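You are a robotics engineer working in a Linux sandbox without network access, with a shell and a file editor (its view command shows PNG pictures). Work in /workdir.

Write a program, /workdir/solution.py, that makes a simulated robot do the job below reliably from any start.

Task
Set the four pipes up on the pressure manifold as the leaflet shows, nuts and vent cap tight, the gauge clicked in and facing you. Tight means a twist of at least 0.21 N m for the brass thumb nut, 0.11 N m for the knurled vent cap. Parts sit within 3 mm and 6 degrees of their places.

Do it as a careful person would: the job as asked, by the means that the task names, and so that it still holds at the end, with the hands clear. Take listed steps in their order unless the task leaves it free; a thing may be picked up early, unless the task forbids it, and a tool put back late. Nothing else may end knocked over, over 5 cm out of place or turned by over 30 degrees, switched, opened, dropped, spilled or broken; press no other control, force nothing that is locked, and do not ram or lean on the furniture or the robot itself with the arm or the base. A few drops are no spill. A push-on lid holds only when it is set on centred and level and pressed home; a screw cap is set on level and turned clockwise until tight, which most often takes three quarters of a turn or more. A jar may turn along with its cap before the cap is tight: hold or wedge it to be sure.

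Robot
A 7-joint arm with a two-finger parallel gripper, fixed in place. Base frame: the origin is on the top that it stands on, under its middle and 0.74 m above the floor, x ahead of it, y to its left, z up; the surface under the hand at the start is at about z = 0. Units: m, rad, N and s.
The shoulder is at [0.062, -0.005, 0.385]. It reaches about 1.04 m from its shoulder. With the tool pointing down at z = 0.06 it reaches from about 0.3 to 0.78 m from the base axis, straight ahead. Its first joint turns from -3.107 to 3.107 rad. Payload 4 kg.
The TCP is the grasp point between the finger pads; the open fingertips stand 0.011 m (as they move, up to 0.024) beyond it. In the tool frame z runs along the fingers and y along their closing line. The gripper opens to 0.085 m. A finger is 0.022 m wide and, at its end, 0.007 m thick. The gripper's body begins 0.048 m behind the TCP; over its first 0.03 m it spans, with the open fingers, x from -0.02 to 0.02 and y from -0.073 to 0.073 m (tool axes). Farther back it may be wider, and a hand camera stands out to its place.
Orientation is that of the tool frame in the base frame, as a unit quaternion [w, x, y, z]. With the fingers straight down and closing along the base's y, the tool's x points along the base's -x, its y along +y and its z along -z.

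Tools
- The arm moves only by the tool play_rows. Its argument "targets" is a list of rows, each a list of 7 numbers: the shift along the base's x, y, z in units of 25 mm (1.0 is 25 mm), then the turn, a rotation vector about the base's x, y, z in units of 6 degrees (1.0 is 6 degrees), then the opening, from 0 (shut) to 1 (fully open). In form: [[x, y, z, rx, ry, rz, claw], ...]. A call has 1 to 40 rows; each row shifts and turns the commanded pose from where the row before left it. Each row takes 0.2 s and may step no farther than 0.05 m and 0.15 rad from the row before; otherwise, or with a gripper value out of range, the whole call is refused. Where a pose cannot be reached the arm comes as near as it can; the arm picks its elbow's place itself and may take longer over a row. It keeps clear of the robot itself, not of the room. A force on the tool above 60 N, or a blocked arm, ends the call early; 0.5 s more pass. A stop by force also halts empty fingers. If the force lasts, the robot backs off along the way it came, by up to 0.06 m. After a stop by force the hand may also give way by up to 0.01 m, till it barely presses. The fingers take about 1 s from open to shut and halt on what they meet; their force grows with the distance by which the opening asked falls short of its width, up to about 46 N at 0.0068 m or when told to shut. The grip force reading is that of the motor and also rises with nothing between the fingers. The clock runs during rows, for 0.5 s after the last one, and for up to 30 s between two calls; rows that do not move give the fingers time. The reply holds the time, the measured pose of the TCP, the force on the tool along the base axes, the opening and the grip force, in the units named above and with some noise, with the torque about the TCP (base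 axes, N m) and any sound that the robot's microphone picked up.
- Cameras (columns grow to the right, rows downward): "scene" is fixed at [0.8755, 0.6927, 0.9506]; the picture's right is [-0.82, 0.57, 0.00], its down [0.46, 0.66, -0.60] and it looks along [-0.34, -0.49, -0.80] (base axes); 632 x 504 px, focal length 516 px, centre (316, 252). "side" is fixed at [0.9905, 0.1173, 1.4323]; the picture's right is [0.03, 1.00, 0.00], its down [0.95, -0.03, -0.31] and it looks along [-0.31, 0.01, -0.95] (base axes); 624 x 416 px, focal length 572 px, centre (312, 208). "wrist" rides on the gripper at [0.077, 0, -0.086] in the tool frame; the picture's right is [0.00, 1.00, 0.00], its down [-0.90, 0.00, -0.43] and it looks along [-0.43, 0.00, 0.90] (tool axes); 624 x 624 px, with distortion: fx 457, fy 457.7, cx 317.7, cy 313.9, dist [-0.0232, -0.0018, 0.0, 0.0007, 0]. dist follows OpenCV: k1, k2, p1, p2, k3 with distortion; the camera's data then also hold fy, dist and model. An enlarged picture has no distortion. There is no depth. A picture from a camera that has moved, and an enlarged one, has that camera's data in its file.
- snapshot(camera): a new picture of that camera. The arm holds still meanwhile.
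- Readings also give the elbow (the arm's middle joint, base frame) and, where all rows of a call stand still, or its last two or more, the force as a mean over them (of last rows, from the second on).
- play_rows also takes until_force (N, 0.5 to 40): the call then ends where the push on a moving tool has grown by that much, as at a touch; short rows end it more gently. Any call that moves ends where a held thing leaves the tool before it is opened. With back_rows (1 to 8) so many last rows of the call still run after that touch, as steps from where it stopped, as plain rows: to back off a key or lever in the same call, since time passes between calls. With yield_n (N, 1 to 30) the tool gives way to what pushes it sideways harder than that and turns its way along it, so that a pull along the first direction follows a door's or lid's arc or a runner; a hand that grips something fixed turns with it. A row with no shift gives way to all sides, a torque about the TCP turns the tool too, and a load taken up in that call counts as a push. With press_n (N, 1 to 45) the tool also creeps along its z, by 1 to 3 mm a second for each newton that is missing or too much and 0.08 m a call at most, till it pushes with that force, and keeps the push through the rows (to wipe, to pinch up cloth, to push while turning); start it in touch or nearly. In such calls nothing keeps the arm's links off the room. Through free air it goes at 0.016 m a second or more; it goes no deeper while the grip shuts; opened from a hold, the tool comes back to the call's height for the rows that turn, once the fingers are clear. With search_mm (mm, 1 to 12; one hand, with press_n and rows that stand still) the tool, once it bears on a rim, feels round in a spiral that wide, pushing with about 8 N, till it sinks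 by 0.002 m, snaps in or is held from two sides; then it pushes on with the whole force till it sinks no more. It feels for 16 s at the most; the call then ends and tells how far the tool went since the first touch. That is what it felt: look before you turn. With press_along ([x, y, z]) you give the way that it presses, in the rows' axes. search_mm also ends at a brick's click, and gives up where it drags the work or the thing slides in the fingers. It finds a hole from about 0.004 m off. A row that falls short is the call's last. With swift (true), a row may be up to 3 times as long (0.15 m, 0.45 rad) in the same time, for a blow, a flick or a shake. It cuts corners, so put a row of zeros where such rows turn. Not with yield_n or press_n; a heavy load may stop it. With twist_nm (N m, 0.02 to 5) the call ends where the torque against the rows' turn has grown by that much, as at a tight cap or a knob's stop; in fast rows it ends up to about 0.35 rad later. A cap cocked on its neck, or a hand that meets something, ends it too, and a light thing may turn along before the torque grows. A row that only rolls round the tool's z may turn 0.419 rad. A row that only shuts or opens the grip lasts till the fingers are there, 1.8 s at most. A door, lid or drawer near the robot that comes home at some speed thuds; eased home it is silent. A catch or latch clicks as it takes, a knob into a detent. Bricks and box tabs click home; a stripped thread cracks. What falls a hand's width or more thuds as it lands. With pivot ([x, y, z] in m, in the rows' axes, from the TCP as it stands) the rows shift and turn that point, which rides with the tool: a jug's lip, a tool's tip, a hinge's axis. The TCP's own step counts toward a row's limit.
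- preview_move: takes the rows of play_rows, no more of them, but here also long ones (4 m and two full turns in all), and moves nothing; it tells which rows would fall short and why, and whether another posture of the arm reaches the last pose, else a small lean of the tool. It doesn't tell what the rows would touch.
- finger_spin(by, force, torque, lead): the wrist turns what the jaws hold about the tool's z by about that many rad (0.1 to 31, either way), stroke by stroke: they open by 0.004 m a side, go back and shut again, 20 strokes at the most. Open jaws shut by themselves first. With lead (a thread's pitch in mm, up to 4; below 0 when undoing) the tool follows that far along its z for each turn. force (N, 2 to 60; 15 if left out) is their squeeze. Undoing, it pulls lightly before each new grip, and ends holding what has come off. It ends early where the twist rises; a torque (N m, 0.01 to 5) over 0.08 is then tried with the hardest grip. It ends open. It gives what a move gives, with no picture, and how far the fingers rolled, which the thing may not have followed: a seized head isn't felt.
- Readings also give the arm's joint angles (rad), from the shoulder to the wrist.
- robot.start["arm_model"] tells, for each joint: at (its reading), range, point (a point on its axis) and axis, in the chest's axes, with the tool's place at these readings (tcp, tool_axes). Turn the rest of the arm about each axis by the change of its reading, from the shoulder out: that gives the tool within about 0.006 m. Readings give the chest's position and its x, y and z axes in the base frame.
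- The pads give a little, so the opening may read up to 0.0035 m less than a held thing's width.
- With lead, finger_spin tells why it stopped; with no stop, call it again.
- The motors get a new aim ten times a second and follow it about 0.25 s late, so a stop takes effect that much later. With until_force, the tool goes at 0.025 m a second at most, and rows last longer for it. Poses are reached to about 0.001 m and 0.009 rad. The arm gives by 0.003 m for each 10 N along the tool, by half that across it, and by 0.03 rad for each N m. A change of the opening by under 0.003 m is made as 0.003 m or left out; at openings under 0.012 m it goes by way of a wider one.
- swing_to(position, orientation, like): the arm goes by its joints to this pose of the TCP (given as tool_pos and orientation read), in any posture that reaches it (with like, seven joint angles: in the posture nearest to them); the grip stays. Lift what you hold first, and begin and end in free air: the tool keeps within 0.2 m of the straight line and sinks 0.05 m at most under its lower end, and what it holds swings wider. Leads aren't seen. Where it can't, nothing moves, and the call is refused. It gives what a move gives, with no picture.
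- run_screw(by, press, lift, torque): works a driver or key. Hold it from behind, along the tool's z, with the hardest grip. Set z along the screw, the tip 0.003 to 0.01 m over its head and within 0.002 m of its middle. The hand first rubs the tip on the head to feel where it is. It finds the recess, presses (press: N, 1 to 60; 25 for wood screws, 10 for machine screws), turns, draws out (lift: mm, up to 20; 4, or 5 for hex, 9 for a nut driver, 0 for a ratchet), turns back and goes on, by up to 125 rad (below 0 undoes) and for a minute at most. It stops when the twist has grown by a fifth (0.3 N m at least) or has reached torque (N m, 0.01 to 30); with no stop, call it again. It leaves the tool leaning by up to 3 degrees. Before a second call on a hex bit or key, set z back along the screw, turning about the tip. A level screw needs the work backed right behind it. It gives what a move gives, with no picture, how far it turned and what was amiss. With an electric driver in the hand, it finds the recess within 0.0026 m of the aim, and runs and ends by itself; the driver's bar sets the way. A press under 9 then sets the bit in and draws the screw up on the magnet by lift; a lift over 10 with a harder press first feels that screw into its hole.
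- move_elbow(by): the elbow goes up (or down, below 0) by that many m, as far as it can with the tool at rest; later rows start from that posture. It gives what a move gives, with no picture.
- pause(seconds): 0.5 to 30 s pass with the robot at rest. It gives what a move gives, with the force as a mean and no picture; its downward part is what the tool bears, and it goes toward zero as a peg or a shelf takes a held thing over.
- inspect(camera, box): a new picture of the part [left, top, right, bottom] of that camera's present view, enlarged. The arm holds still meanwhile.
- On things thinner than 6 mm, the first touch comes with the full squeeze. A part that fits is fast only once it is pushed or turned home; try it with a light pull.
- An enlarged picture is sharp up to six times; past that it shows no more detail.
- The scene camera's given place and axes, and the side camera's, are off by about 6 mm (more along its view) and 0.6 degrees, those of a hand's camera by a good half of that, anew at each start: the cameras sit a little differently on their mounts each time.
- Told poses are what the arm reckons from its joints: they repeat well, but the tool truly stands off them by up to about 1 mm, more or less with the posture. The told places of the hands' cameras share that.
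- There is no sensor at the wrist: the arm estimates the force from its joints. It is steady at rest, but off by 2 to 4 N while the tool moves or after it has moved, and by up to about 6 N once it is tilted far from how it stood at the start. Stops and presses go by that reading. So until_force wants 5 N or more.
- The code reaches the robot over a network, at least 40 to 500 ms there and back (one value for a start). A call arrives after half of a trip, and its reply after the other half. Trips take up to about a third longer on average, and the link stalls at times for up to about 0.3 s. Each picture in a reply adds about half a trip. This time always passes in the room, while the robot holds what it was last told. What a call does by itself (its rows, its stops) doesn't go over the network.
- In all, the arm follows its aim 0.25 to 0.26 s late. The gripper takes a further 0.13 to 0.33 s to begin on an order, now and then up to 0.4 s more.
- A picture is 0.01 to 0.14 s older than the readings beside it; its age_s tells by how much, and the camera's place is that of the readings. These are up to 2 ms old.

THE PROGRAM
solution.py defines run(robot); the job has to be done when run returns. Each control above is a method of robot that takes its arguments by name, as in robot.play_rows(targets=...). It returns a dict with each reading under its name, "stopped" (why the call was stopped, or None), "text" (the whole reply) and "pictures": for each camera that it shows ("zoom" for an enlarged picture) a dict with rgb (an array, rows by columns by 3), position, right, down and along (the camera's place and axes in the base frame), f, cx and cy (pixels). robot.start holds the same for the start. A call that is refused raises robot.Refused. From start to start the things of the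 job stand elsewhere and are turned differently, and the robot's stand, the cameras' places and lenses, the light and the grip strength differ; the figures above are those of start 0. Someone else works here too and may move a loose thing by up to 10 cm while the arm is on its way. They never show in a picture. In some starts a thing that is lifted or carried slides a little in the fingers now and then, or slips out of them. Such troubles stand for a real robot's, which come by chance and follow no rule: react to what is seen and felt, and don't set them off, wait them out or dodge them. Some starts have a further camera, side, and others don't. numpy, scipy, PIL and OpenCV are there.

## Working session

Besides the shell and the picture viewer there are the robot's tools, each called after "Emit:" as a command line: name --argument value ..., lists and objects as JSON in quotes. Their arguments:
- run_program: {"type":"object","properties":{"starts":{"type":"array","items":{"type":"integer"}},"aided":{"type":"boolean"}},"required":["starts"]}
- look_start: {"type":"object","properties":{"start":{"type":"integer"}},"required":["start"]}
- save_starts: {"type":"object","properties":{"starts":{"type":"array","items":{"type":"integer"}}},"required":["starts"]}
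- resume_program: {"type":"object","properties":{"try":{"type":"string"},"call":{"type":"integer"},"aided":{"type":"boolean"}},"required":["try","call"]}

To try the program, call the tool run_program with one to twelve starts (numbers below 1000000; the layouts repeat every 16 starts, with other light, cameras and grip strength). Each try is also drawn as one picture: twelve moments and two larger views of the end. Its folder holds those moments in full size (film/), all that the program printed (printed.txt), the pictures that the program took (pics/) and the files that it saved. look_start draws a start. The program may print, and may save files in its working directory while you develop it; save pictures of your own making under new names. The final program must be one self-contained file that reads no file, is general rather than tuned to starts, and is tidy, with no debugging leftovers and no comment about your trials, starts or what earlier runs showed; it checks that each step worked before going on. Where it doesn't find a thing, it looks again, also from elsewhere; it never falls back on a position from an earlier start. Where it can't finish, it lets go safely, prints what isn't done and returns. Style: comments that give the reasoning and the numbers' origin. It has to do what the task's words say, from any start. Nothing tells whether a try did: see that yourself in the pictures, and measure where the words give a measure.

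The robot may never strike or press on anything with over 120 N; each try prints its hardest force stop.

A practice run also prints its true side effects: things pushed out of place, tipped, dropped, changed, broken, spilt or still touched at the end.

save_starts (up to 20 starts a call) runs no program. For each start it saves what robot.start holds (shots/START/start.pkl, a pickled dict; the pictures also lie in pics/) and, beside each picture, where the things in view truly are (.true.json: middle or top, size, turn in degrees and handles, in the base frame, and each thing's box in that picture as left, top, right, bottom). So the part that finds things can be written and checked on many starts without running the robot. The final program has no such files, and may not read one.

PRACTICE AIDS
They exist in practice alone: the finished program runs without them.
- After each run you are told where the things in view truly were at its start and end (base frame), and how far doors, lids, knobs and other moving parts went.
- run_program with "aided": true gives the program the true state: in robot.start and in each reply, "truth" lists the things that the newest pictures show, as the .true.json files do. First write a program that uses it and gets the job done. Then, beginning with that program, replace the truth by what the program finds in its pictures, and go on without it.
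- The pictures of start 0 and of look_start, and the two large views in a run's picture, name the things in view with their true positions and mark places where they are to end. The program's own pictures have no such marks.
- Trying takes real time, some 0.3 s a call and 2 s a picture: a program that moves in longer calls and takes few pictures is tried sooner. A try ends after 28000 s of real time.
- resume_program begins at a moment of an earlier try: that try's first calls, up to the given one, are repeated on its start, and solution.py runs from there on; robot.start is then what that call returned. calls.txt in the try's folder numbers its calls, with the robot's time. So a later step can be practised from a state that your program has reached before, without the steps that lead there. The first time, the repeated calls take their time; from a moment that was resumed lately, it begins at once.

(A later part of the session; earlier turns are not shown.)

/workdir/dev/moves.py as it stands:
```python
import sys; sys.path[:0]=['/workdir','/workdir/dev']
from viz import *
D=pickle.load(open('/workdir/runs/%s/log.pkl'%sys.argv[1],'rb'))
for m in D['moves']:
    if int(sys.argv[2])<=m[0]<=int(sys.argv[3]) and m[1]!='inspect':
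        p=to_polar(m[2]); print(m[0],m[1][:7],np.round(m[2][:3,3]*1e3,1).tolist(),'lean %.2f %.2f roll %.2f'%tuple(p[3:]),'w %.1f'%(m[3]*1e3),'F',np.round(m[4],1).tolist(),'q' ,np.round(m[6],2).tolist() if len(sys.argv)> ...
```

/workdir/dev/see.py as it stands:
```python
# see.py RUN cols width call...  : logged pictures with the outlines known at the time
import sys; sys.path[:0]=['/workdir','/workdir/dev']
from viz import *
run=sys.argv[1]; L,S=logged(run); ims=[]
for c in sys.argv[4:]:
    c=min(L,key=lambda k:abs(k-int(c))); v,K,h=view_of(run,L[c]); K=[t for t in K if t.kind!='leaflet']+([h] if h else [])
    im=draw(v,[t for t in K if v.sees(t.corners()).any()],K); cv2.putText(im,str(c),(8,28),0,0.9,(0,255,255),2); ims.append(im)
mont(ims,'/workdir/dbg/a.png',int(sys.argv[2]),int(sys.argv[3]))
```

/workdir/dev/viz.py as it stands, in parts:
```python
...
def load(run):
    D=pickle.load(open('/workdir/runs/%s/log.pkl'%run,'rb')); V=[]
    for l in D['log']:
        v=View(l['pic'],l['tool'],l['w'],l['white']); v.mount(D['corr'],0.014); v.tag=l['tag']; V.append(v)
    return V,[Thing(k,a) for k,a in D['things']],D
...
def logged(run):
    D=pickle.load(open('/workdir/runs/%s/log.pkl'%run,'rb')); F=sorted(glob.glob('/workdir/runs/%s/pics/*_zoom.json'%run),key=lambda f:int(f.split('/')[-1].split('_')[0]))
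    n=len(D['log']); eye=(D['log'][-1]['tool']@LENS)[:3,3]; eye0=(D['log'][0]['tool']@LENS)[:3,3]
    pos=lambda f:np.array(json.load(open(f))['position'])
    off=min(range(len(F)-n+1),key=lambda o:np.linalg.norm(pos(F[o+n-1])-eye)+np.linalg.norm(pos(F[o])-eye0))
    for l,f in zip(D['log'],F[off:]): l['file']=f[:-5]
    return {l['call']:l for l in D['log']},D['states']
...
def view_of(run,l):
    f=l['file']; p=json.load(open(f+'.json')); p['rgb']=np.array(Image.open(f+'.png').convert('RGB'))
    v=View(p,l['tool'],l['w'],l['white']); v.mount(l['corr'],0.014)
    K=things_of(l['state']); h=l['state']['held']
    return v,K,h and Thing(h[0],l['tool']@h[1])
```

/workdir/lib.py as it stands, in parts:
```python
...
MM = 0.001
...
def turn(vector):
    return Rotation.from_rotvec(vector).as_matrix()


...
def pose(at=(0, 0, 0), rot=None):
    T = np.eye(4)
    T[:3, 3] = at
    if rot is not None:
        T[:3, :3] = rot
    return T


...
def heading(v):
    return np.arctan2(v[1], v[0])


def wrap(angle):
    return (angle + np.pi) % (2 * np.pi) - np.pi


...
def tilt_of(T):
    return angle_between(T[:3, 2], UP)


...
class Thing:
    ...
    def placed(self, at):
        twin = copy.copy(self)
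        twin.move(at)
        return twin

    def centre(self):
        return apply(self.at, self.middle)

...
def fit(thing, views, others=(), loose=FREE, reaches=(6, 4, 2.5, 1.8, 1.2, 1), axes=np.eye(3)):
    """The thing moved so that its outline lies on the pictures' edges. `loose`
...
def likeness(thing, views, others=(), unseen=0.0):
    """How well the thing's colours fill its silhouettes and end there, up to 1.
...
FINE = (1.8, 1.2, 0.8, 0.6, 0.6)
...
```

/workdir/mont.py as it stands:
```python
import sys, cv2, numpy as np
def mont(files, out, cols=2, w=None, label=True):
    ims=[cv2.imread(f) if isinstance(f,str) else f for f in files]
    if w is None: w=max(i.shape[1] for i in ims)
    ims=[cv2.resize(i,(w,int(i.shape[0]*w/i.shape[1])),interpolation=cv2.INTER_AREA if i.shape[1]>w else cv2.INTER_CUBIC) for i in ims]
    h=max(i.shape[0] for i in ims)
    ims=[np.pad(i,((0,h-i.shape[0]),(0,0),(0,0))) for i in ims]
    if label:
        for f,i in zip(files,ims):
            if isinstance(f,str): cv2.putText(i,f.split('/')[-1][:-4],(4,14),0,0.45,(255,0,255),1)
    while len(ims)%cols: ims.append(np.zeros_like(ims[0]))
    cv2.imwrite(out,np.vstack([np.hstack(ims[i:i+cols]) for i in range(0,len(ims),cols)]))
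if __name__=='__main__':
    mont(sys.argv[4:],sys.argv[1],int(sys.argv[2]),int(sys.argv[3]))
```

```bash
cd /workdir; cat > dev/tmp.py <<'E'
import sys; sys.path[:0]=['/workdir','/workdir/dev']
from viz import *
import lib
for r in (1,2,3,4,6,7,11,13,14):
    run='036_start%d'%r; L,S=logged(run); M=pickle.load(open('runs/%s/log.pkl'%run,'rb'))['moves']
    for c,l in L.items():
        if abs(l['w']-0.029)<0.001 and abs(l['tool'][2,3]-0.0885)<0.002 and not l['state']['held']:
            v,K,h=view_of(run,l); g=min([t for t in K if t.kind=='gasket'],key=lambda t:np.linalg.norm(t.centre()-l['tool'][:3,3]))
            O=[t for t in K if t is not g]; base=pose(g.at[:3,3])
            gs=[g.placed(base@pose((0,0,z),turn(t*np.array([np.cos(a),np.sin(a),0])))) for z,t in ((0,0),(0.007,0),(0.014,0.25),(0.016,0.55)) for a in np.arange(0,6.28,0.785)[:8 if t else 1]]
            gs.sort(key=lambda t:-likeness(t,[v],O))
            f=max([fit(t,[v],O,np.array([MM,MM,5*MM,.3,.3,.3]),(3,)+FINE[:3]) for t in gs[:4]],key=lambda t:t.support)
            n=f.at[:3,2]; rel=np.degrees(wrap(heading(n)-heading(l['tool'][:3,1])))
            pr=[m for m in M if m[0]>c and m[7].get('until_force')==12][0]
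            print(r,c,'z %.1f tilt %.0f dir %.0f sup %.2f'%(f.centre()[2]*1e3,np.degrees(tilt_of(f.at)),rel,f.support),'-> z %.1f'%(pr[2][2,3]*1e3-24+0),'F %.0f'%pr[4][2])
E
time python dev/tmp.py
```

```text
1 266 z 34.7 tilt 14 dir -91 sup 0.88 -> z 24.7 F 5
1 328 z 34.9 tilt 14 dir 22 sup 0.77 -> z 24.6 F 4
1 395 z 35.2 tilt 17 dir -163 sup 0.81 -> z 24.8 F 1
1 459 z 34.6 tilt 20 dir -139 sup 0.81 -> z 24.6 F 4
2 170 z 35.5 tilt 14 dir 18 sup 0.77 -> z 24.9 F 3
2 238 z 22.7 tilt 5 dir 92 sup 0.91 -> z 24.8 F 2
2 297 z 35.9 tilt 21 dir -17 sup 0.83 -> z 42.0 F 1
2 308 z 35.9 tilt 19 dir -126 sup 0.84 -> z 38.5 F 0
2 316 z 35.7 tilt 19 dir -43 sup 0.82 -> z 39.2 F 2
2 343 z 36.0 tilt 19 dir -70 sup 0.85 -> z 38.2 F -2
2 351 z 34.5 tilt 12 dir 158 sup 0.78 -> z 25.0 F 0
2 412 z 36.1 tilt 12 dir 163 sup 0.77 -> z 24.8 F 2
3 263 z 35.0 tilt 19 dir 16 sup 0.77 -> z 24.5 F 3
3 324 z 34.5 tilt 17 dir -176 sup 0.77 -> z 24.6 F 4
3 386 z 34.6 tilt 24 dir 94 sup 0.77 -> z 39.7 F 2
3 394 z 34.5 tilt 22 dir 4 sup 0.88 -> z 24.5 F 1
3 469 z 34.9 tilt 17 dir -10 sup 0.83 -> z 39.8 F 0
3 476 z 35.4 tilt 17 dir -105 sup 0.86 -> z 24.7 F 4
4 264 z 39.6 tilt 36 dir -67 sup 0.80 -> z 41.1 F 3
4 275 z 36.0 tilt 33 dir 16 sup 0.82 -> z 31.5 F 3
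4 283 z 39.7 tilt 34 dir -74 sup 0.76 -> z 41.1 F 4
4 301 z 36.6 tilt 33 dir 9 sup 0.78 -> z 28.5 F 12
4 308 z 38.7 tilt 8 dir 108 sup 0.33 -> z 25.3 F 7
4 375 z 39.0 tilt 35 dir -143 sup 0.75 -> z 34.3 F 3
4 386 z 35.4 tilt 32 dir 121 sup 0.78 -> z 39.6 F 4
4 394 z 39.7 tilt 39 dir -147 sup 0.68 -> z 24.5 F 4
6 271 z 35.1 tilt 17 dir 163 sup 0.75 -> z 38.5 F 2
6 282 z 35.3 tilt 14 dir 172 sup 0.75 -> z 24.3 F 6
6 349 z 33.9 tilt 11 dir 51 sup 0.75 -> z 24.4 F 5
6 426 z 34.7 tilt 15 dir -10 sup 0.82 -> z 24.4 F 4
6 484 z 35.6 tilt 19 dir -67 sup 0.79 -> z 37.3 F 2
6 496 z 33.9 tilt 14 dir 175 sup 0.79 -> z 24.6 F 5
7 277 z 35.2 tilt 20 dir 158 sup 0.81 -> z 32.8 F 1
7 285 z 35.8 tilt 21 dir -75 sup 0.84 -> z 39.0 F 1
7 292 z 34.4 tilt 20 dir 169 sup 0.86 -> z 24.6 F 6
7 357 z 22.8 tilt 1 dir -170 sup 0.80 -> z 24.6 F 3
7 428 z 34.3 tilt 15 dir 180 sup 0.80 -> z 24.6 F 4
7 575 z 34.6 tilt 17 dir -63 sup 0.88 -> z 24.4 F 3
11 277 z 33.9 tilt 12 dir -151 sup 0.79 -> z 24.6 F 4
11 339 z 33.1 tilt 10 dir 128 sup 0.76 -> z 24.7 F 7
11 401 z 34.7 tilt 13 dir 159 sup 0.78 -> z 24.6 F 1
11 460 z 35.0 tilt 14 dir -174 sup 0.82 -> z 24.6 F 5
13 272 z 34.9 tilt 15 dir -87 sup 0.89 -> z 36.7 F 1
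13 280 z 34.9 tilt 12 dir 173 sup 0.77 -> z 24.6 F 3
13 356 z 22.2 tilt 5 dir 98 sup 0.93 -> z 24.6 F 5
13 429 z 34.9 tilt 15 dir 136 sup 0.80 -> z 37.3 F 2
13 440 z 34.6 tilt 13 dir -176 sup 0.78 -> z 24.5 F 2
13 506 z 22.3 tilt 6 dir 85 sup 0.90 -> z 24.6 F 4
14 265 z 34.1 tilt 16 dir 173 sup 0.79 -> z 24.5 F 4
14 335 z 33.9 tilt 12 dir 56 sup 0.77 -> z 35.2 F 1
14 343 z 22.3 tilt 4 dir 118 sup 0.90 -> z 24.4 F 5
14 436 z 33.5 tilt 11 dir 24 sup 0.76 -> z 24.4 F 3
14 500 z 22.5 tilt 1 dir -24 sup 0.85 -> z 24.4 F 3
real	0m7.403s
user	0m7.248s
sys	0m0.208s
```

```bash
cd /workdir; grep -n "" runs/036_start11/printed.txt | cut -c1-150 | sed -n '45,125p'
```

```text
45:[486 698s]   in hand blue pipe w 31.7 moved [0.4, 0.1, -0.6] [0.3, -0.2, 0.0] sup 0.85
46:[491 711s]   in hand blue pipe w 31.7 moved [0.8, -0.2, -0.4] [0.0, -0.1, 0.0] sup 0.85
47:[492 711s]   track manifold [0.6, 1.1] 0.09 sup 0.71
48:[495 718s]   STOP row 12: force F [-0.6, 0.4, 2.5]
49:[498 721s]   confirm blue pipe aside 0.4 over -0.5 turned 0.1 sup 0.87 err [0.2, 0.2, -0.6] tilt 0
50:[498 721s] == blue pipe on port 1 (real 982 cpu 71 rss 384)
51:[507 732s] examined green pipe [348.5, -328.3, 44.4] tilt 0.1 err [0.5, 0.7, -0.6] tilt 0
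52:[507 732s]   plan green pipe lean 0 gap 7.0 > lean 0 goal
53:[519 749s]   in hand green pipe w 31.1 moved [0.3, 0.5, -0.3] [-0.1, -0.3, -0.0] sup 0.79
54:[524 762s]   in hand green pipe w 31.1 moved [0.8, -0.3, -0.3] [0.1, 0.1, 0.0] sup 0.78
55:[525 762s]   track manifold [0.1, -0.0] 0.01 sup 0.68
56:[531 773s]   STOP row 12: force F [-0.5, -0.8, 1.9]
57:[534 776s]   confirm green pipe aside 0.2 over 0.0 turned 0.0 sup 0.84 err [-0.1, 1.0, -0.0] tilt 0
58:[534 776s] == green pipe on port 2 (real 1070 cpu 72 rss 384)
59:[543 786s] examined black pipe [601.0, 54.9, 44.9] tilt 0.1 err [0.0, 0.9, -0.1] tilt 0
60:[543 786s]   plan black pipe lean 0 gap 7.0 > lean 0 goal
61:[556 805s]   in hand black pipe w 31.1 moved [-0.2, -0.1, 0.2] [0.1, 0.3, -0.0] sup 0.79
62:[560 814s]   in hand black pipe w 31.1 moved [0.8, 0.1, -0.4] [-0.0, -0.5, -0.0] sup 0.82
63:[561 814s]   track manifold [-0.2, -0.0] -0.11 sup 0.59
64:[565 822s]   STOP row 12: force F [0.2, -0.4, 1.2]
65:[568 825s]   confirm black pipe aside 0.5 over 0.5 turned 0.2 sup 0.80 err [-0.3, 0.5, 0.4] tilt 0
66:[568 825s] == black pipe on port 3 (real 1156 cpu 74 rss 384)
67:[577 837s] examined yellow pipe [495.5, -321.9, 15.2] tilt 90.3 err [0.5, 0.1, 0.2] tilt 90
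68:[577 837s]   plan yellow pipe lean 45 gap 7.0 > lean 45 station [600.0, 48.0, 0.0] tilt 0
69:[588 858s]   in hand yellow pipe w 30.8 moved [0.0, 0.4, 0.4] [-0.1, -0.0, 0.1] sup 0.96
70:[593 874s]   in hand yellow pipe w 30.8 moved [1.2, -0.6, 0.4] [0.3, 0.3, -0.3] sup 0.93
71:[610 895s] examined yellow pipe [599.6, 48.1, 44.6] tilt 0.1 err [-0.4, 1.1, -0.4] tilt 180
72:[610 895s]   plan yellow pipe lean 0 gap 7.0 > lean 0 goal
73:[622 912s]   in hand yellow pipe w 32.0 moved [0.5, 0.2, 0.1] [-0.3, 0.1, 0.0] sup 0.78
74:[627 923s]   in hand yellow pipe w 32.0 moved [0.4, -0.1, -0.7] [-0.1, -0.2, -0.0] sup 0.85
75:[628 923s]   track manifold [-0.6, -0.9] 0.04 sup 0.52
76:[631 929s]   STOP row 12: force F [-2.8, -2.2, 0.9]
77:[634 932s]   confirm yellow pipe aside 0.6 over -0.4 turned 0.1 sup 0.87 err [-0.1, 0.3, -0.4] tilt 180
78:[634 932s] == yellow pipe on port 4 (real 1338 cpu 78 rss 384)
79:[642 943s] examined stopper [455.1, -380.8, 19.7] tilt 0.1 err [0.1, 1.2, -0.3] tilt 0
80:[642 943s]   plan stopper lean 0 gap 7.0 > lean 0 goal
81:[652 959s]   in hand stopper w 35.3 moved [-0.1, 0.3, 0.1] [-0.0, 0.0, -0.0] sup 0.89
82:[656 969s]   in hand stopper w 35.3 moved [0.2, -0.4, -0.4] [-0.0, -0.0, 0.0] sup 0.81
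83:[657 969s]   track manifold [0.6, 0.3] 0.12 sup 0.60
84:[662 977s]   STOP row 7: force F [-0.9, 0.7, -0.8]
85:[663 980s]   STOP row 3: it sank and bears again, or is held from two sides F [-2.0, 0.2, 1.0]
86:[666 983s]   confirm stopper aside 0.5 over 0.1 turned 0.1 sup 0.90 err [0.2, 0.7, -0.5] tilt 0
87:[666 983s] == stopper on port 1 (real 1436 cpu 80 rss 384)
88:[674 992s] examined stopper [626.8, 123.8, 19.7] tilt 0.2 err [-0.2, 0.8, -0.3] tilt 0
89:[674 992s]   plan stopper lean 0 gap 7.0 > lean 0 goal
90:[688 1014s]   in hand stopper w 36.0 moved [0.1, 0.1, -0.1] [0.0, 0.1, -0.0] sup 0.91
91:[693 1022s]   in hand stopper w 36.0 moved [0.5, 0.0, -0.2] [0.0, -0.2, 0.0] sup 0.83
92:[694 1022s]   track manifold [-0.4, 0.1] -0.04 sup 0.58
93:[700 1030s]   STOP row 10: force F [0.5, -0.7, -1.3]
94:[703 1034s]   confirm stopper aside 1.3 over 2.6 turned 0.2 sup 0.90 err [0.7, 0.2, -0.9] tilt 0
95:stopper on port 2: the stopper doesn't seem to sit in its place; trying again.
96:[703 1034s] RECOVER held None w 50.0 tool [465.0, 124.0, 183.0]
97:[710 1044s]   track manifold [0.2, -0.1] 0.1 sup 0.38
98:[710 1044s] reviewed; undone ['stopper on port 2']
99:[719 1052s]   track manifold [-0.0, 0.1] 0.02 sup 0.43
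100:[719 1052s] examined stopper [466.2, 125.5, 125.6] tilt 0.3 err [0.2, 0.5, -0.4] tilt 0
101:[719 1052s]   plan stopper lean 0 gap 7.0 > lean 0 goal
102:[729 1068s]   in hand stopper w 36.0 moved [0.3, 0.1, 0.0] [0.1, 0.0, -0.0] sup 0.89
103:[730 1068s]   TRUTH new place green test pipe [509.0, 169.0, 39.0] tilt 93
104:[733 1072s]   in hand stopper w 36.0 moved [0.1, 0.0, -0.5] [0.0, -0.1, 0.0] sup 0.86
105:[734 1072s]   track manifold [0.2, 0.3] -0.02 sup 0.55
106:[741 1083s]   TRUTH new place brass stopper [468.0, 127.0, 61.0] tilt 0
107:[741 1083s]   TRUTH new place green test pipe [532.0, 188.0, 37.0] tilt 91
108:[743 1085s]   confirm stopper aside 0.3 over 0.3 turned 0.0 sup 0.14 err [-0.5, 50.5, 0.7] tilt 0
109:stopper on port 2: the stopper doesn't seem to sit in its place; trying again.
110:[743 1085s] RECOVER held None w 50.0 tool [466.0, 126.0, 175.0]
111:[751 1096s]   track manifold [-0.1, -0.1] -0.01 sup 0.38
112:[751 1096s] reviewed; undone ['green pipe on port 2', 'stopper on port 2']
113:[759 1104s]   track manifold [0.1, 0.0] -0.06 sup 0.44
114:[772 1132s] FIND NEAR False stopper [465.9, 125.9, 119.5] tilt 0.2 err [-0.1, 50.9, -2.5] tilt 0
115:[780 1140s]   track manifold [-0.0, -0.0] 0.04 sup 0.37
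116:[780 1140s] examined green pipe [532.3, 188.5, 36.4] tilt 89.8 err [0.3, 0.5, -0.6] tilt 91
117:[780 1140s]   plan green pipe lean 30 gap 7.0 > lean 60 station [600.0, 148.0, 0.0] tilt 0
118:[794 1164s]   in hand green pipe w 30.8 moved [-0.8, 0.0, -0.7] [-0.0, -0.2, -0.0] sup 0.74
119:[798 1177s]   STOP row 4: force F [-1.1, -0.2, 1.3]
120:green pipe on port 2: the arm stopped: stopped in row 4: the force on the tool changed by as much as was asked; the commanded pose now lies on the
121:[798 1177s] RECOVER held green pipe w 30.8 tool [590.0, 147.0, 105.0]
122:[803 1189s]   STOP row 3: force F [0.1, 0.2, 5.7]
123:green pipe on port 2: the arm stopped: stopped in row 3: the force on the tool changed by as much as was asked; the commanded pose now lies on the
124:[803 1189s] RECOVER held green pipe w 30.8 tool [458.0, 132.0, 145.0]
125:[807 1197s]   STOP row 3: force F [0.0, 0.2, 3.5]
```

```bash
cd /workdir; python dev/moves.py 036_start11 657 703 | cut -c1-150; python dev/see.py 036_start11 3 520 666 694 703 715 719 729
```

```text
658 play_ro [466.5, 74.2, 153.7] lean 0.00 -0.00 roll 0.87 w 35.3 F [-0.4, -0.8, 0.6] q  n 1
659 play_ro [465.9, 75.0, 154.5] lean 0.00 -0.00 roll 0.86 w 35.3 F [-0.9, -0.5, 0.1] q  n 3
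660 play_ro [465.8, 74.9, 153.7] lean 0.00 -0.00 roll 0.87 w 35.3 F [-0.1, 0.7, -0.5] q  n 3
661 play_ro [465.8, 75.0, 154.2] lean 0.00 -0.00 roll 0.86 w 35.3 F [-0.7, 2.5, -0.9] q  n 2
662 play_ro [466.2, 74.9, 145.7] lean 0.00 -0.00 roll 0.86 w 35.3 F [-0.9, 0.7, -0.8] q  7 n 10
663 play_ro [466.1, 74.8, 138.5] lean 0.00 -0.00 roll 0.87 w 35.3 F [-2.0, 0.2, 1.0] q  10 4 [0, 0, -1] n 3
664 play_ro [465.9, 74.7, 138.4] lean 0.00 -0.01 roll 0.87 w 49.7 F [-1.5, 0.3, 0.2] q  n 1
665 play_ro [465.9, 75.1, 178.7] lean 0.00 -0.00 roll 0.86 w 49.7 F [-1.2, 0.3, 0.4] q  n 6
667 preview [465.9, 75.1, 178.7] lean 0.00 -0.00 roll 0.86 w 49.7 F [-1.2, 0.3, 0.4] q  n 9
668 play_ro [642.8, 151.5, 160.0] lean -0.00 -0.00 roll 0.79 w 85.1 F [-1.5, 0.1, 1.2] q  n 8
671 preview [642.8, 151.5, 160.0] lean -0.00 -0.00 roll 0.79 w 85.1 F [-1.5, 0.1, 1.2] q  n 21
672 play_ro [642.4, 96.8, 160.1] lean 0.00 -0.00 roll -1.21 w 85.1 F [-0.7, 0.3, -0.1] q  n 20
675 preview [642.4, 96.8, 160.1] lean 0.00 -0.00 roll -1.21 w 85.1 F [-0.7, 0.3, -0.1] q  n 14
676 play_ro [627.1, 123.4, 130.2] lean -0.00 -0.00 roll -0.05 w 50.4 F [-2.0, 0.0, -0.2] q  n 13
677 play_ro [626.7, 123.6, 76.0] lean -0.00 -0.00 roll -0.05 w 50.4 F [-0.4, 1.9, 1.9] q  12 n 2
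679 play_ro [626.8, 124.0, 65.5] lean -0.00 -0.00 roll -0.05 w 50.4 F [-1.3, 0.4, 1.2] q  n 1
680 play_ro [626.9, 124.0, 66.0] lean -0.00 -0.00 roll -0.05 w 50.4 F [-1.5, 0.6, 1.1] q  n 2
681 play_ro [627.4, 122.9, 66.0] lean -0.00 -0.00 roll -0.05 w 50.4 F [-1.5, -0.2, 0.6] q  n 3
682 play_ro [626.6, 123.9, 64.6] lean -0.00 -0.00 roll -0.05 w 50.4 F [-1.3, -0.9, 1.2] q  n 3
683 play_ro [627.7, 122.9, 66.3] lean 0.01 -0.00 roll -0.04 w 50.4 F [-2.6, -1.2, 1.4] q  n 3
684 play_ro [627.4, 122.9, 35.7] lean 0.01 0.00 roll -0.04 w 50.4 F [-1.5, -0.9, 2.2] q  12 n 10
685 play_ro [626.9, 123.1, 35.4] lean -0.00 -0.00 roll -0.05 w 50.4 F [-2.4, 1.1, 1.4] q  n 3
686 play_ro [626.7, 123.5, 36.2] lean 0.00 -0.01 roll -0.05 w 36.0 F [-2.2, -1.3, 3.6] q  n 1
687 play_ro [626.4, 123.7, 65.6] lean 0.00 -0.01 roll -0.05 w 36.0 F [-0.4, -1.3, -2.3] q  n 5
689 preview [626.4, 123.7, 65.6] lean 0.00 -0.01 roll -0.05 w 36.0 F [-0.4, -1.3, -2.3] q  n 17
690 play_ro [465.5, 125.2, 188.3] lean 0.01 -0.00 roll 1.09 w 36.0 F [-1.1, -0.2, 0.0] q  n 16
691 move_el [465.6, 125.3, 188.2] lean 0.01 -0.00 roll 1.09 w 36.0 F [-0.2, 1.1, -0.6] q  0.3 n 0
692 play_ro [464.7, 124.6, 163.4] lean 0.00 -0.00 roll 1.10 w 36.0 F [-0.3, -0.5, -0.6] q  12 n 1
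695 play_ro [464.7, 124.4, 154.4] lean 0.00 -0.00 roll 1.10 w 36.0 F [-0.7, -0.7, 0.1] q  n 1
696 play_ro [464.8, 124.4, 154.5] lean 0.00 -0.00 roll 1.10 w 36.0 F [-0.7, -0.9, 0.2] q  n 2
697 play_ro [465.2, 124.8, 154.4] lean 0.00 -0.01 roll 1.09 w 36.0 F [-1.7, -1.6, -1.9] q  n 2
698 play_ro [465.2, 124.8, 154.9] lean 0.01 -0.00 roll 1.10 w 36.0 F [-1.0, -0.2, -1.3] q  n 2
699 play_ro [465.5, 124.6, 154.3] lean 0.00 -0.00 roll 1.09 w 36.0 F [-0.5, -0.5, 0.3] q  n 2
700 play_ro [465.7, 125.1, 142.6] lean 0.00 -0.00 roll 1.09 w 36.0 F [0.5, -0.7, -1.3] q  7 n 10
701 play_ro [465.0, 124.6, 142.7] lean 0.00 -0.00 roll 1.09 w 50.0 F [0.7, -0.3, 0.2] q  n 1
702 play_ro [464.7, 124.2, 183.1] lean 0.00 -0.00 roll 1.09 w 50.0 F [-1.7, 1.5, -0.1] q  n 6
```

View /workdir/dbg/a.png

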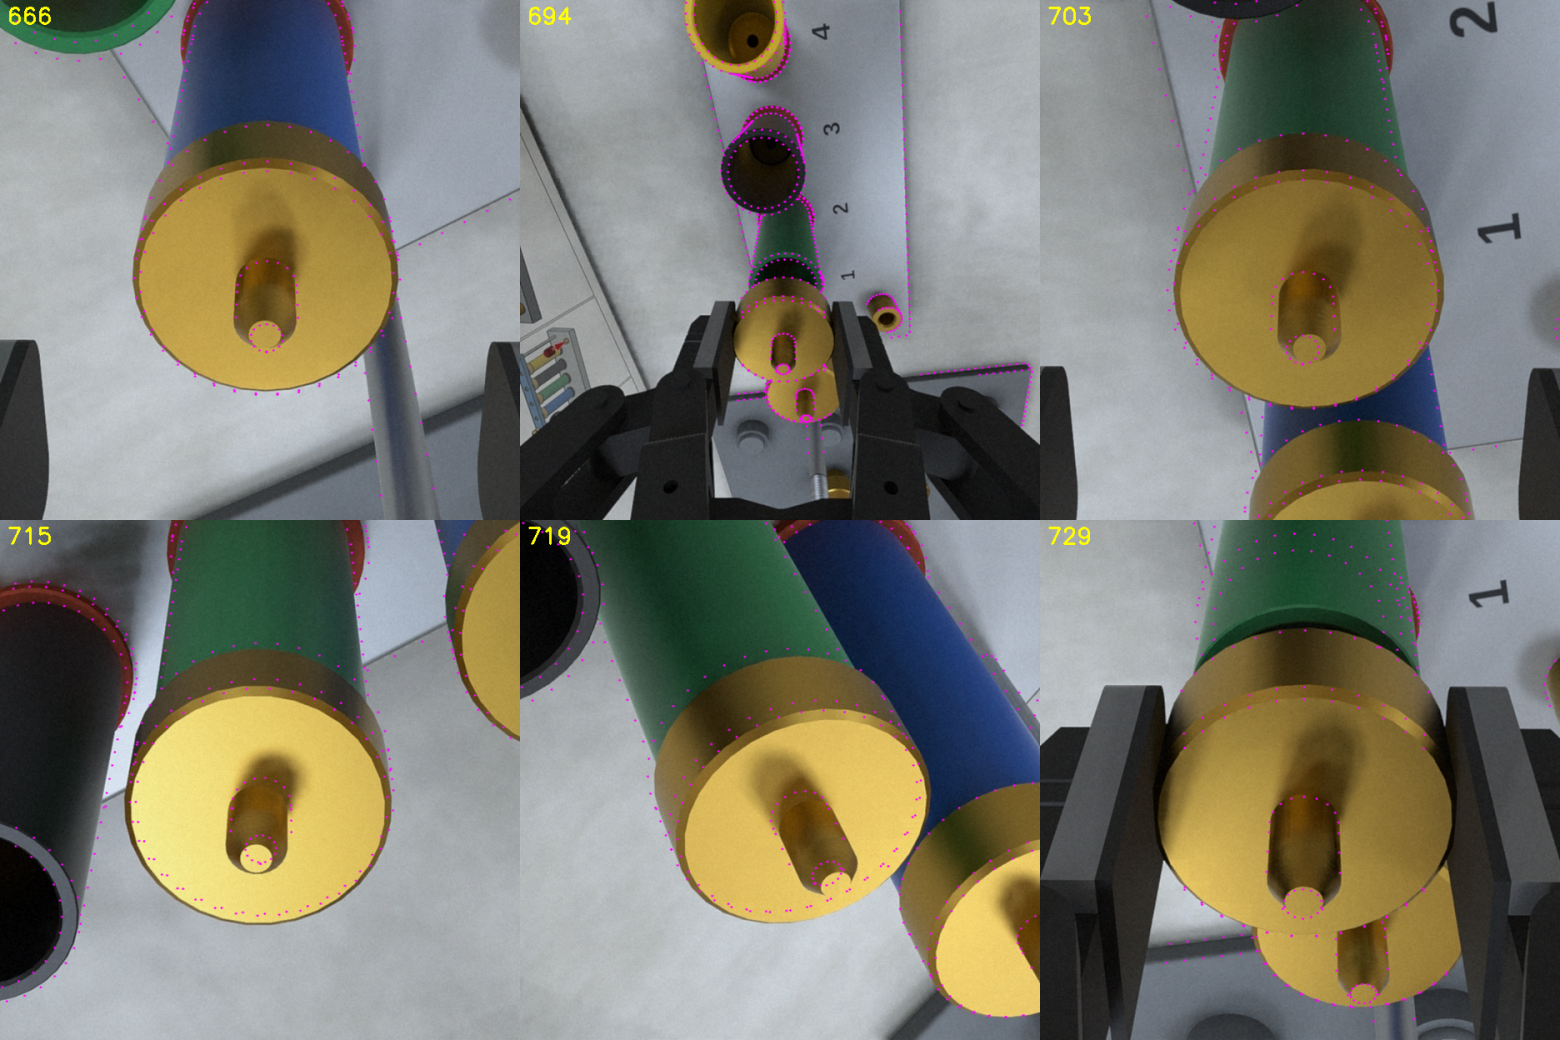

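```bash
cd /workdir; for r in 1 2 3 5 6 11 13; do echo "== $r"; awk '/STOP/{s=s" "$5$6} /in hand/{s=""} /confirm (stopper|yoke|nut|cap|gauge|.* pipe)/{ sub(/^\[[0-9]+ [0-9]+s\] +confirm /,""); sub(/ pipe/,""); printf "%s a%s o%s t%s sup%s {%s} | ", substr($1,1,3),$3,$5,$7,$9,s; s=""}' runs/036_start$r/printed.txt | cut -c1-700; echo; done; grep -n "" runs/036_start14/printed.txt | cut -c1-150 | sed -n '48,85p'
```

```text
== 1
blu a0.6 o0.4 t0.2 sup0.85 { 12:force} | gre a0.6 o0.2 t0.1 sup0.83 { 12:force} | bla a0.2 o0.3 t0.1 sup0.83 { 12:force} | yel a0.3 o0.1 t0.2 sup0.84 {} | sto a0.3 o0.2 t0.9 sup0.91 { 10:force} | sto a1.0 o0.5 t0.4 sup0.89 { 7:force 3:it} | sto a0.7 o0.6 t0.3 sup0.86 { 8:force} | sto a0.1 o0.1 t0.4 sup0.88 { 10:force} | yok a0.2 o0.7 t0.3 sup0.73 { 8:force} | nut a1.6 o5.6 t0.7 sup0.60 { 8:force} | nut a1.9 o2.8 t0.2 sup0.70 { 8:force 17:twist STOPT 4:twist STOPT 4:twist STOPT 3:twist STOPT 10:twist STOPT 2:twist STOPT 2:twist STOPT} | 

== 2
blu a0.3 o-0.9 t0.3 sup0.86 {} | gre a0.6 o-0.5 t0.2 sup0.86 {} | bla a0.5 o-0.2 t0.1 sup0.83 {} | yel a0.6 o-0.4 t0.1 sup0.84 { 12:force} | sto a0.4 o-0.2 t0.3 sup0.90 {} | sto a0.2 o-0.3 t0.1 sup0.79 {} | sto a0.2 o-0.3 t0.0 sup0.90 { 9:force} | sto a0.2 o0.1 t0.2 sup0.88 { 10:force} | 

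== 3
blu a0.2 o-0.4 t0.1 sup0.88 { 12:force} | gre a0.8 o-0.2 t0.1 sup0.88 { 12:force} | bla a0.6 o-0.2 t0.3 sup0.85 {} | yel a0.5 o-0.8 t0.1 sup0.70 {} | sto a0.7 o-0.5 t0.2 sup0.84 {} | sto a0.1 o-0.5 t0.4 sup0.89 { 10:force} | sto a0.7 o-0.7 t0.2 sup0.83 { 10:force} | sto a1.7 o0.1 t0.2 sup0.93 { 8:force} | yok a0.2 o-0.0 t0.3 sup0.75 {} | nut a1.1 o3.5 t0.7 sup0.75 { 8:force} | 

== 5
blu a0.7 o-0.6 t0.0 sup0.87 {} | gre a0.4 o-0.5 t0.1 sup0.86 { 12:force} | bla a0.5 o-0.1 t0.2 sup0.84 { 12:force} | yel a0.6 o-0.6 t0.3 sup0.85 {} | sto a1.0 o1.7 t0.3 sup0.74 { 10:force} | sto a0.9 o-0.6 t0.8 sup0.89 { 7:force} | sto a1.4 o-0.4 t0.2 sup0.91 { 9:force} | sto a0.5 o-0.5 t0.2 sup0.90 { 10:force} | yok a0.9 o0.9 t0.7 sup0.76 {} | nut a0.3 o8.4 t0.2 sup0.26 { 23:twist STOPT} | 

== 6
blu a0.5 o-0.1 t0.1 sup0.84 { 12:force} | gre a0.5 o-0.1 t0.1 sup0.82 { 12:force} | bla a0.2 o0.3 t0.2 sup0.84 { 12:force} | yel a0.4 o-0.2 t0.1 sup0.89 { 12:force} | sto a0.1 o0.6 t0.3 sup0.73 { 7:force 3:it} | sto a0.3 o-0.1 t0.3 sup0.87 { 10:force} | sto a1.3 o0.0 t0.3 sup0.90 { 10:force} | sto a1.0 o0.6 t0.2 sup0.91 { 10:force} | yok a0.4 o0.9 t0.1 sup0.77 { 17:force} | nut a1.1 o4.1 t0.7 sup0.76 {} | 

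== 11
blu a0.4 o-0.5 t0.1 sup0.87 { 12:force} | gre a0.2 o0.0 t0.0 sup0.84 { 12:force} | bla a0.5 o0.5 t0.2 sup0.80 { 12:force} | yel a0.6 o-0.4 t0.1 sup0.87 { 12:force} | sto a0.5 o0.1 t0.1 sup0.90 { 7:force 3:it} | sto a1.3 o2.6 t0.2 sup0.90 { 10:force} | sto a0.3 o0.3 t0.0 sup0.14 {} | 

== 13
blu a0.4 o-0.5 t0.0 sup0.87 { 12:force} | gre a0.3 o-0.4 t0.0 sup0.87 {} | bla a0.2 o-0.0 t0.1 sup0.81 { 12:force} | yel a0.3 o-0.6 t0.0 sup0.88 { 12:force} | sto a1.0 o-0.5 t0.1 sup0.89 { 9:force} | sto a0.9 o-0.3 t0.0 sup0.89 { 10:force} | sto a0.6 o0.2 t0.3 sup0.87 { 10:force} | sto a0.5 o3.4 t0.4 sup0.86 { 10:force} | sto a0.9 o-0.4 t0.4 sup0.92 { 8:force} | 

48:[500 706s]   track manifold [0.2, -0.6] 0.01 sup 0.59
49:[508 718s]   confirm gasket aside 0.1 over 0.5 turned 0.2 sup 0.88 err [-0.2, -0.1, -0.4] tilt 0
50:[508 718s] == gasket on port 4 (real 972 cpu 76 rss 389)
51:[517 729s] examined blue pipe [121.0, -303.5, 44.8] tilt 0.1 err [-0.0, 0.5, -0.2] tilt 0
52:[517 729s]   plan blue pipe lean 0 gap 7.0 > lean 0 goal
53:[530 746s]   in hand blue pipe w 31.6 moved [0.1, -0.0, -0.2] [0.3, 0.0, 0.0] sup 0.85
54:[534 757s]   in hand blue pipe w 31.6 moved [-0.0, 0.4, -0.1] [-0.0, -0.3, -0.0] sup 0.85
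55:[535 757s]   track manifold [-1.0, -0.1] -0.06 sup 0.58
56:[544 770s]   confirm blue pipe aside 0.1 over -0.2 turned 0.1 sup 0.86 err [-0.8, -0.9, -0.6] tilt 0
57:[544 770s] == blue pipe on port 1 (real 1045 cpu 78 rss 389)
58:[553 780s] examined green pipe [229.7, -339.3, 52.5] tilt 0.1 err [-0.3, -0.3, -0.5] tilt 0
59:[553 780s]   plan green pipe lean 0 gap 7.0 > lean 0 goal
60:[562 793s]   in hand green pipe w 31.6 moved [-0.4, 0.2, -0.1] [-0.1, -0.0, -0.0] sup 0.82
61:[566 803s]   in hand green pipe w 31.6 moved [0.4, 0.5, -0.7] [-0.1, -0.1, -0.0] sup 0.82
62:[567 803s]   track manifold [0.6, 0.2] 0.01 sup 0.71
63:[573 812s]   STOP row 12: force F [0.9, 1.4, 0.4]
64:[576 816s]   confirm green pipe aside 0.2 over -0.1 turned 0.1 sup 0.83 err [-0.1, -0.3, -0.5] tilt 0
65:[576 816s] == green pipe on port 2 (real 1121 cpu 80 rss 389)
66:[585 828s] examined black pipe [94.8, -416.4, 44.6] tilt 0.1 err [-0.2, 0.6, -0.4] tilt 0
67:[585 828s]   plan black pipe lean 0 gap 7.0 > lean 0 goal
68:[595 842s]   in hand black pipe w 31.6 moved [-0.3, 0.0, -0.4] [0.0, -0.0, -0.0] sup 0.81
69:[600 855s]   in hand black pipe w 31.6 moved [0.4, 0.3, -0.6] [-0.1, -0.2, -0.0] sup 0.83
70:[601 855s]   track manifold [0.1, 0.0] 0.03 sup 0.84
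71:[607 864s]   STOP row 12: force F [-0.2, 0.9, 0.1]
72:[610 867s]   confirm black pipe aside 0.4 over 0.1 turned 0.2 sup 0.82 err [-0.5, -0.6, -0.2] tilt 0
73:[610 867s] == black pipe on port 3 (real 1211 cpu 81 rss 389)
74:[619 879s] examined yellow pipe [158.9, -519.1, 44.3] tilt 0.0 err [-0.1, -0.1, -0.7] tilt 0
75:[619 879s]   plan yellow pipe lean 0 gap 7.0 > lean 0 goal
76:[628 892s]   in hand yellow pipe w 31.3 moved [-0.3, 0.3, -0.5] [-0.1, -0.1, -0.0] sup 0.80
77:[633 905s]   in hand yellow pipe w 31.3 moved [0.3, 0.1, -0.5] [0.0, -0.2, 0.0] sup 0.83
78:[634 905s]   track manifold [-4.4, -4.5] -0.48 sup 0.51
79:[640 913s]   STOP row 5: force F [1.1, -0.7, 0.4]
80:[641 920s]   STOP row 3: it sank and bears again, or is held from two sides F [0.6, 0.6, 1.9]
81:[644 923s]   confirm yellow pipe aside 1.7 over -2.5 turned 3.6 sup 0.64 err [-3.5, -2.7, -2.9] tilt 0
82:yellow pipe on port 4: the yellow pipe doesn't seem to sit in its place; trying again.
83:[644 923s] RECOVER held None w 46.1 tool [500.0, -289.0, 154.0]
84:[653 936s]   track manifold [3.8, 4.2] 0.46 sup 0.41
85:[653 936s] reviewed; undone ['gasket on port 4', 'yellow pipe on port 4']
```

```bash
cd /workdir; python dev/see.py 036_start14 3 624 634 601 535 651 653 500
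```

```text
(no output)
```

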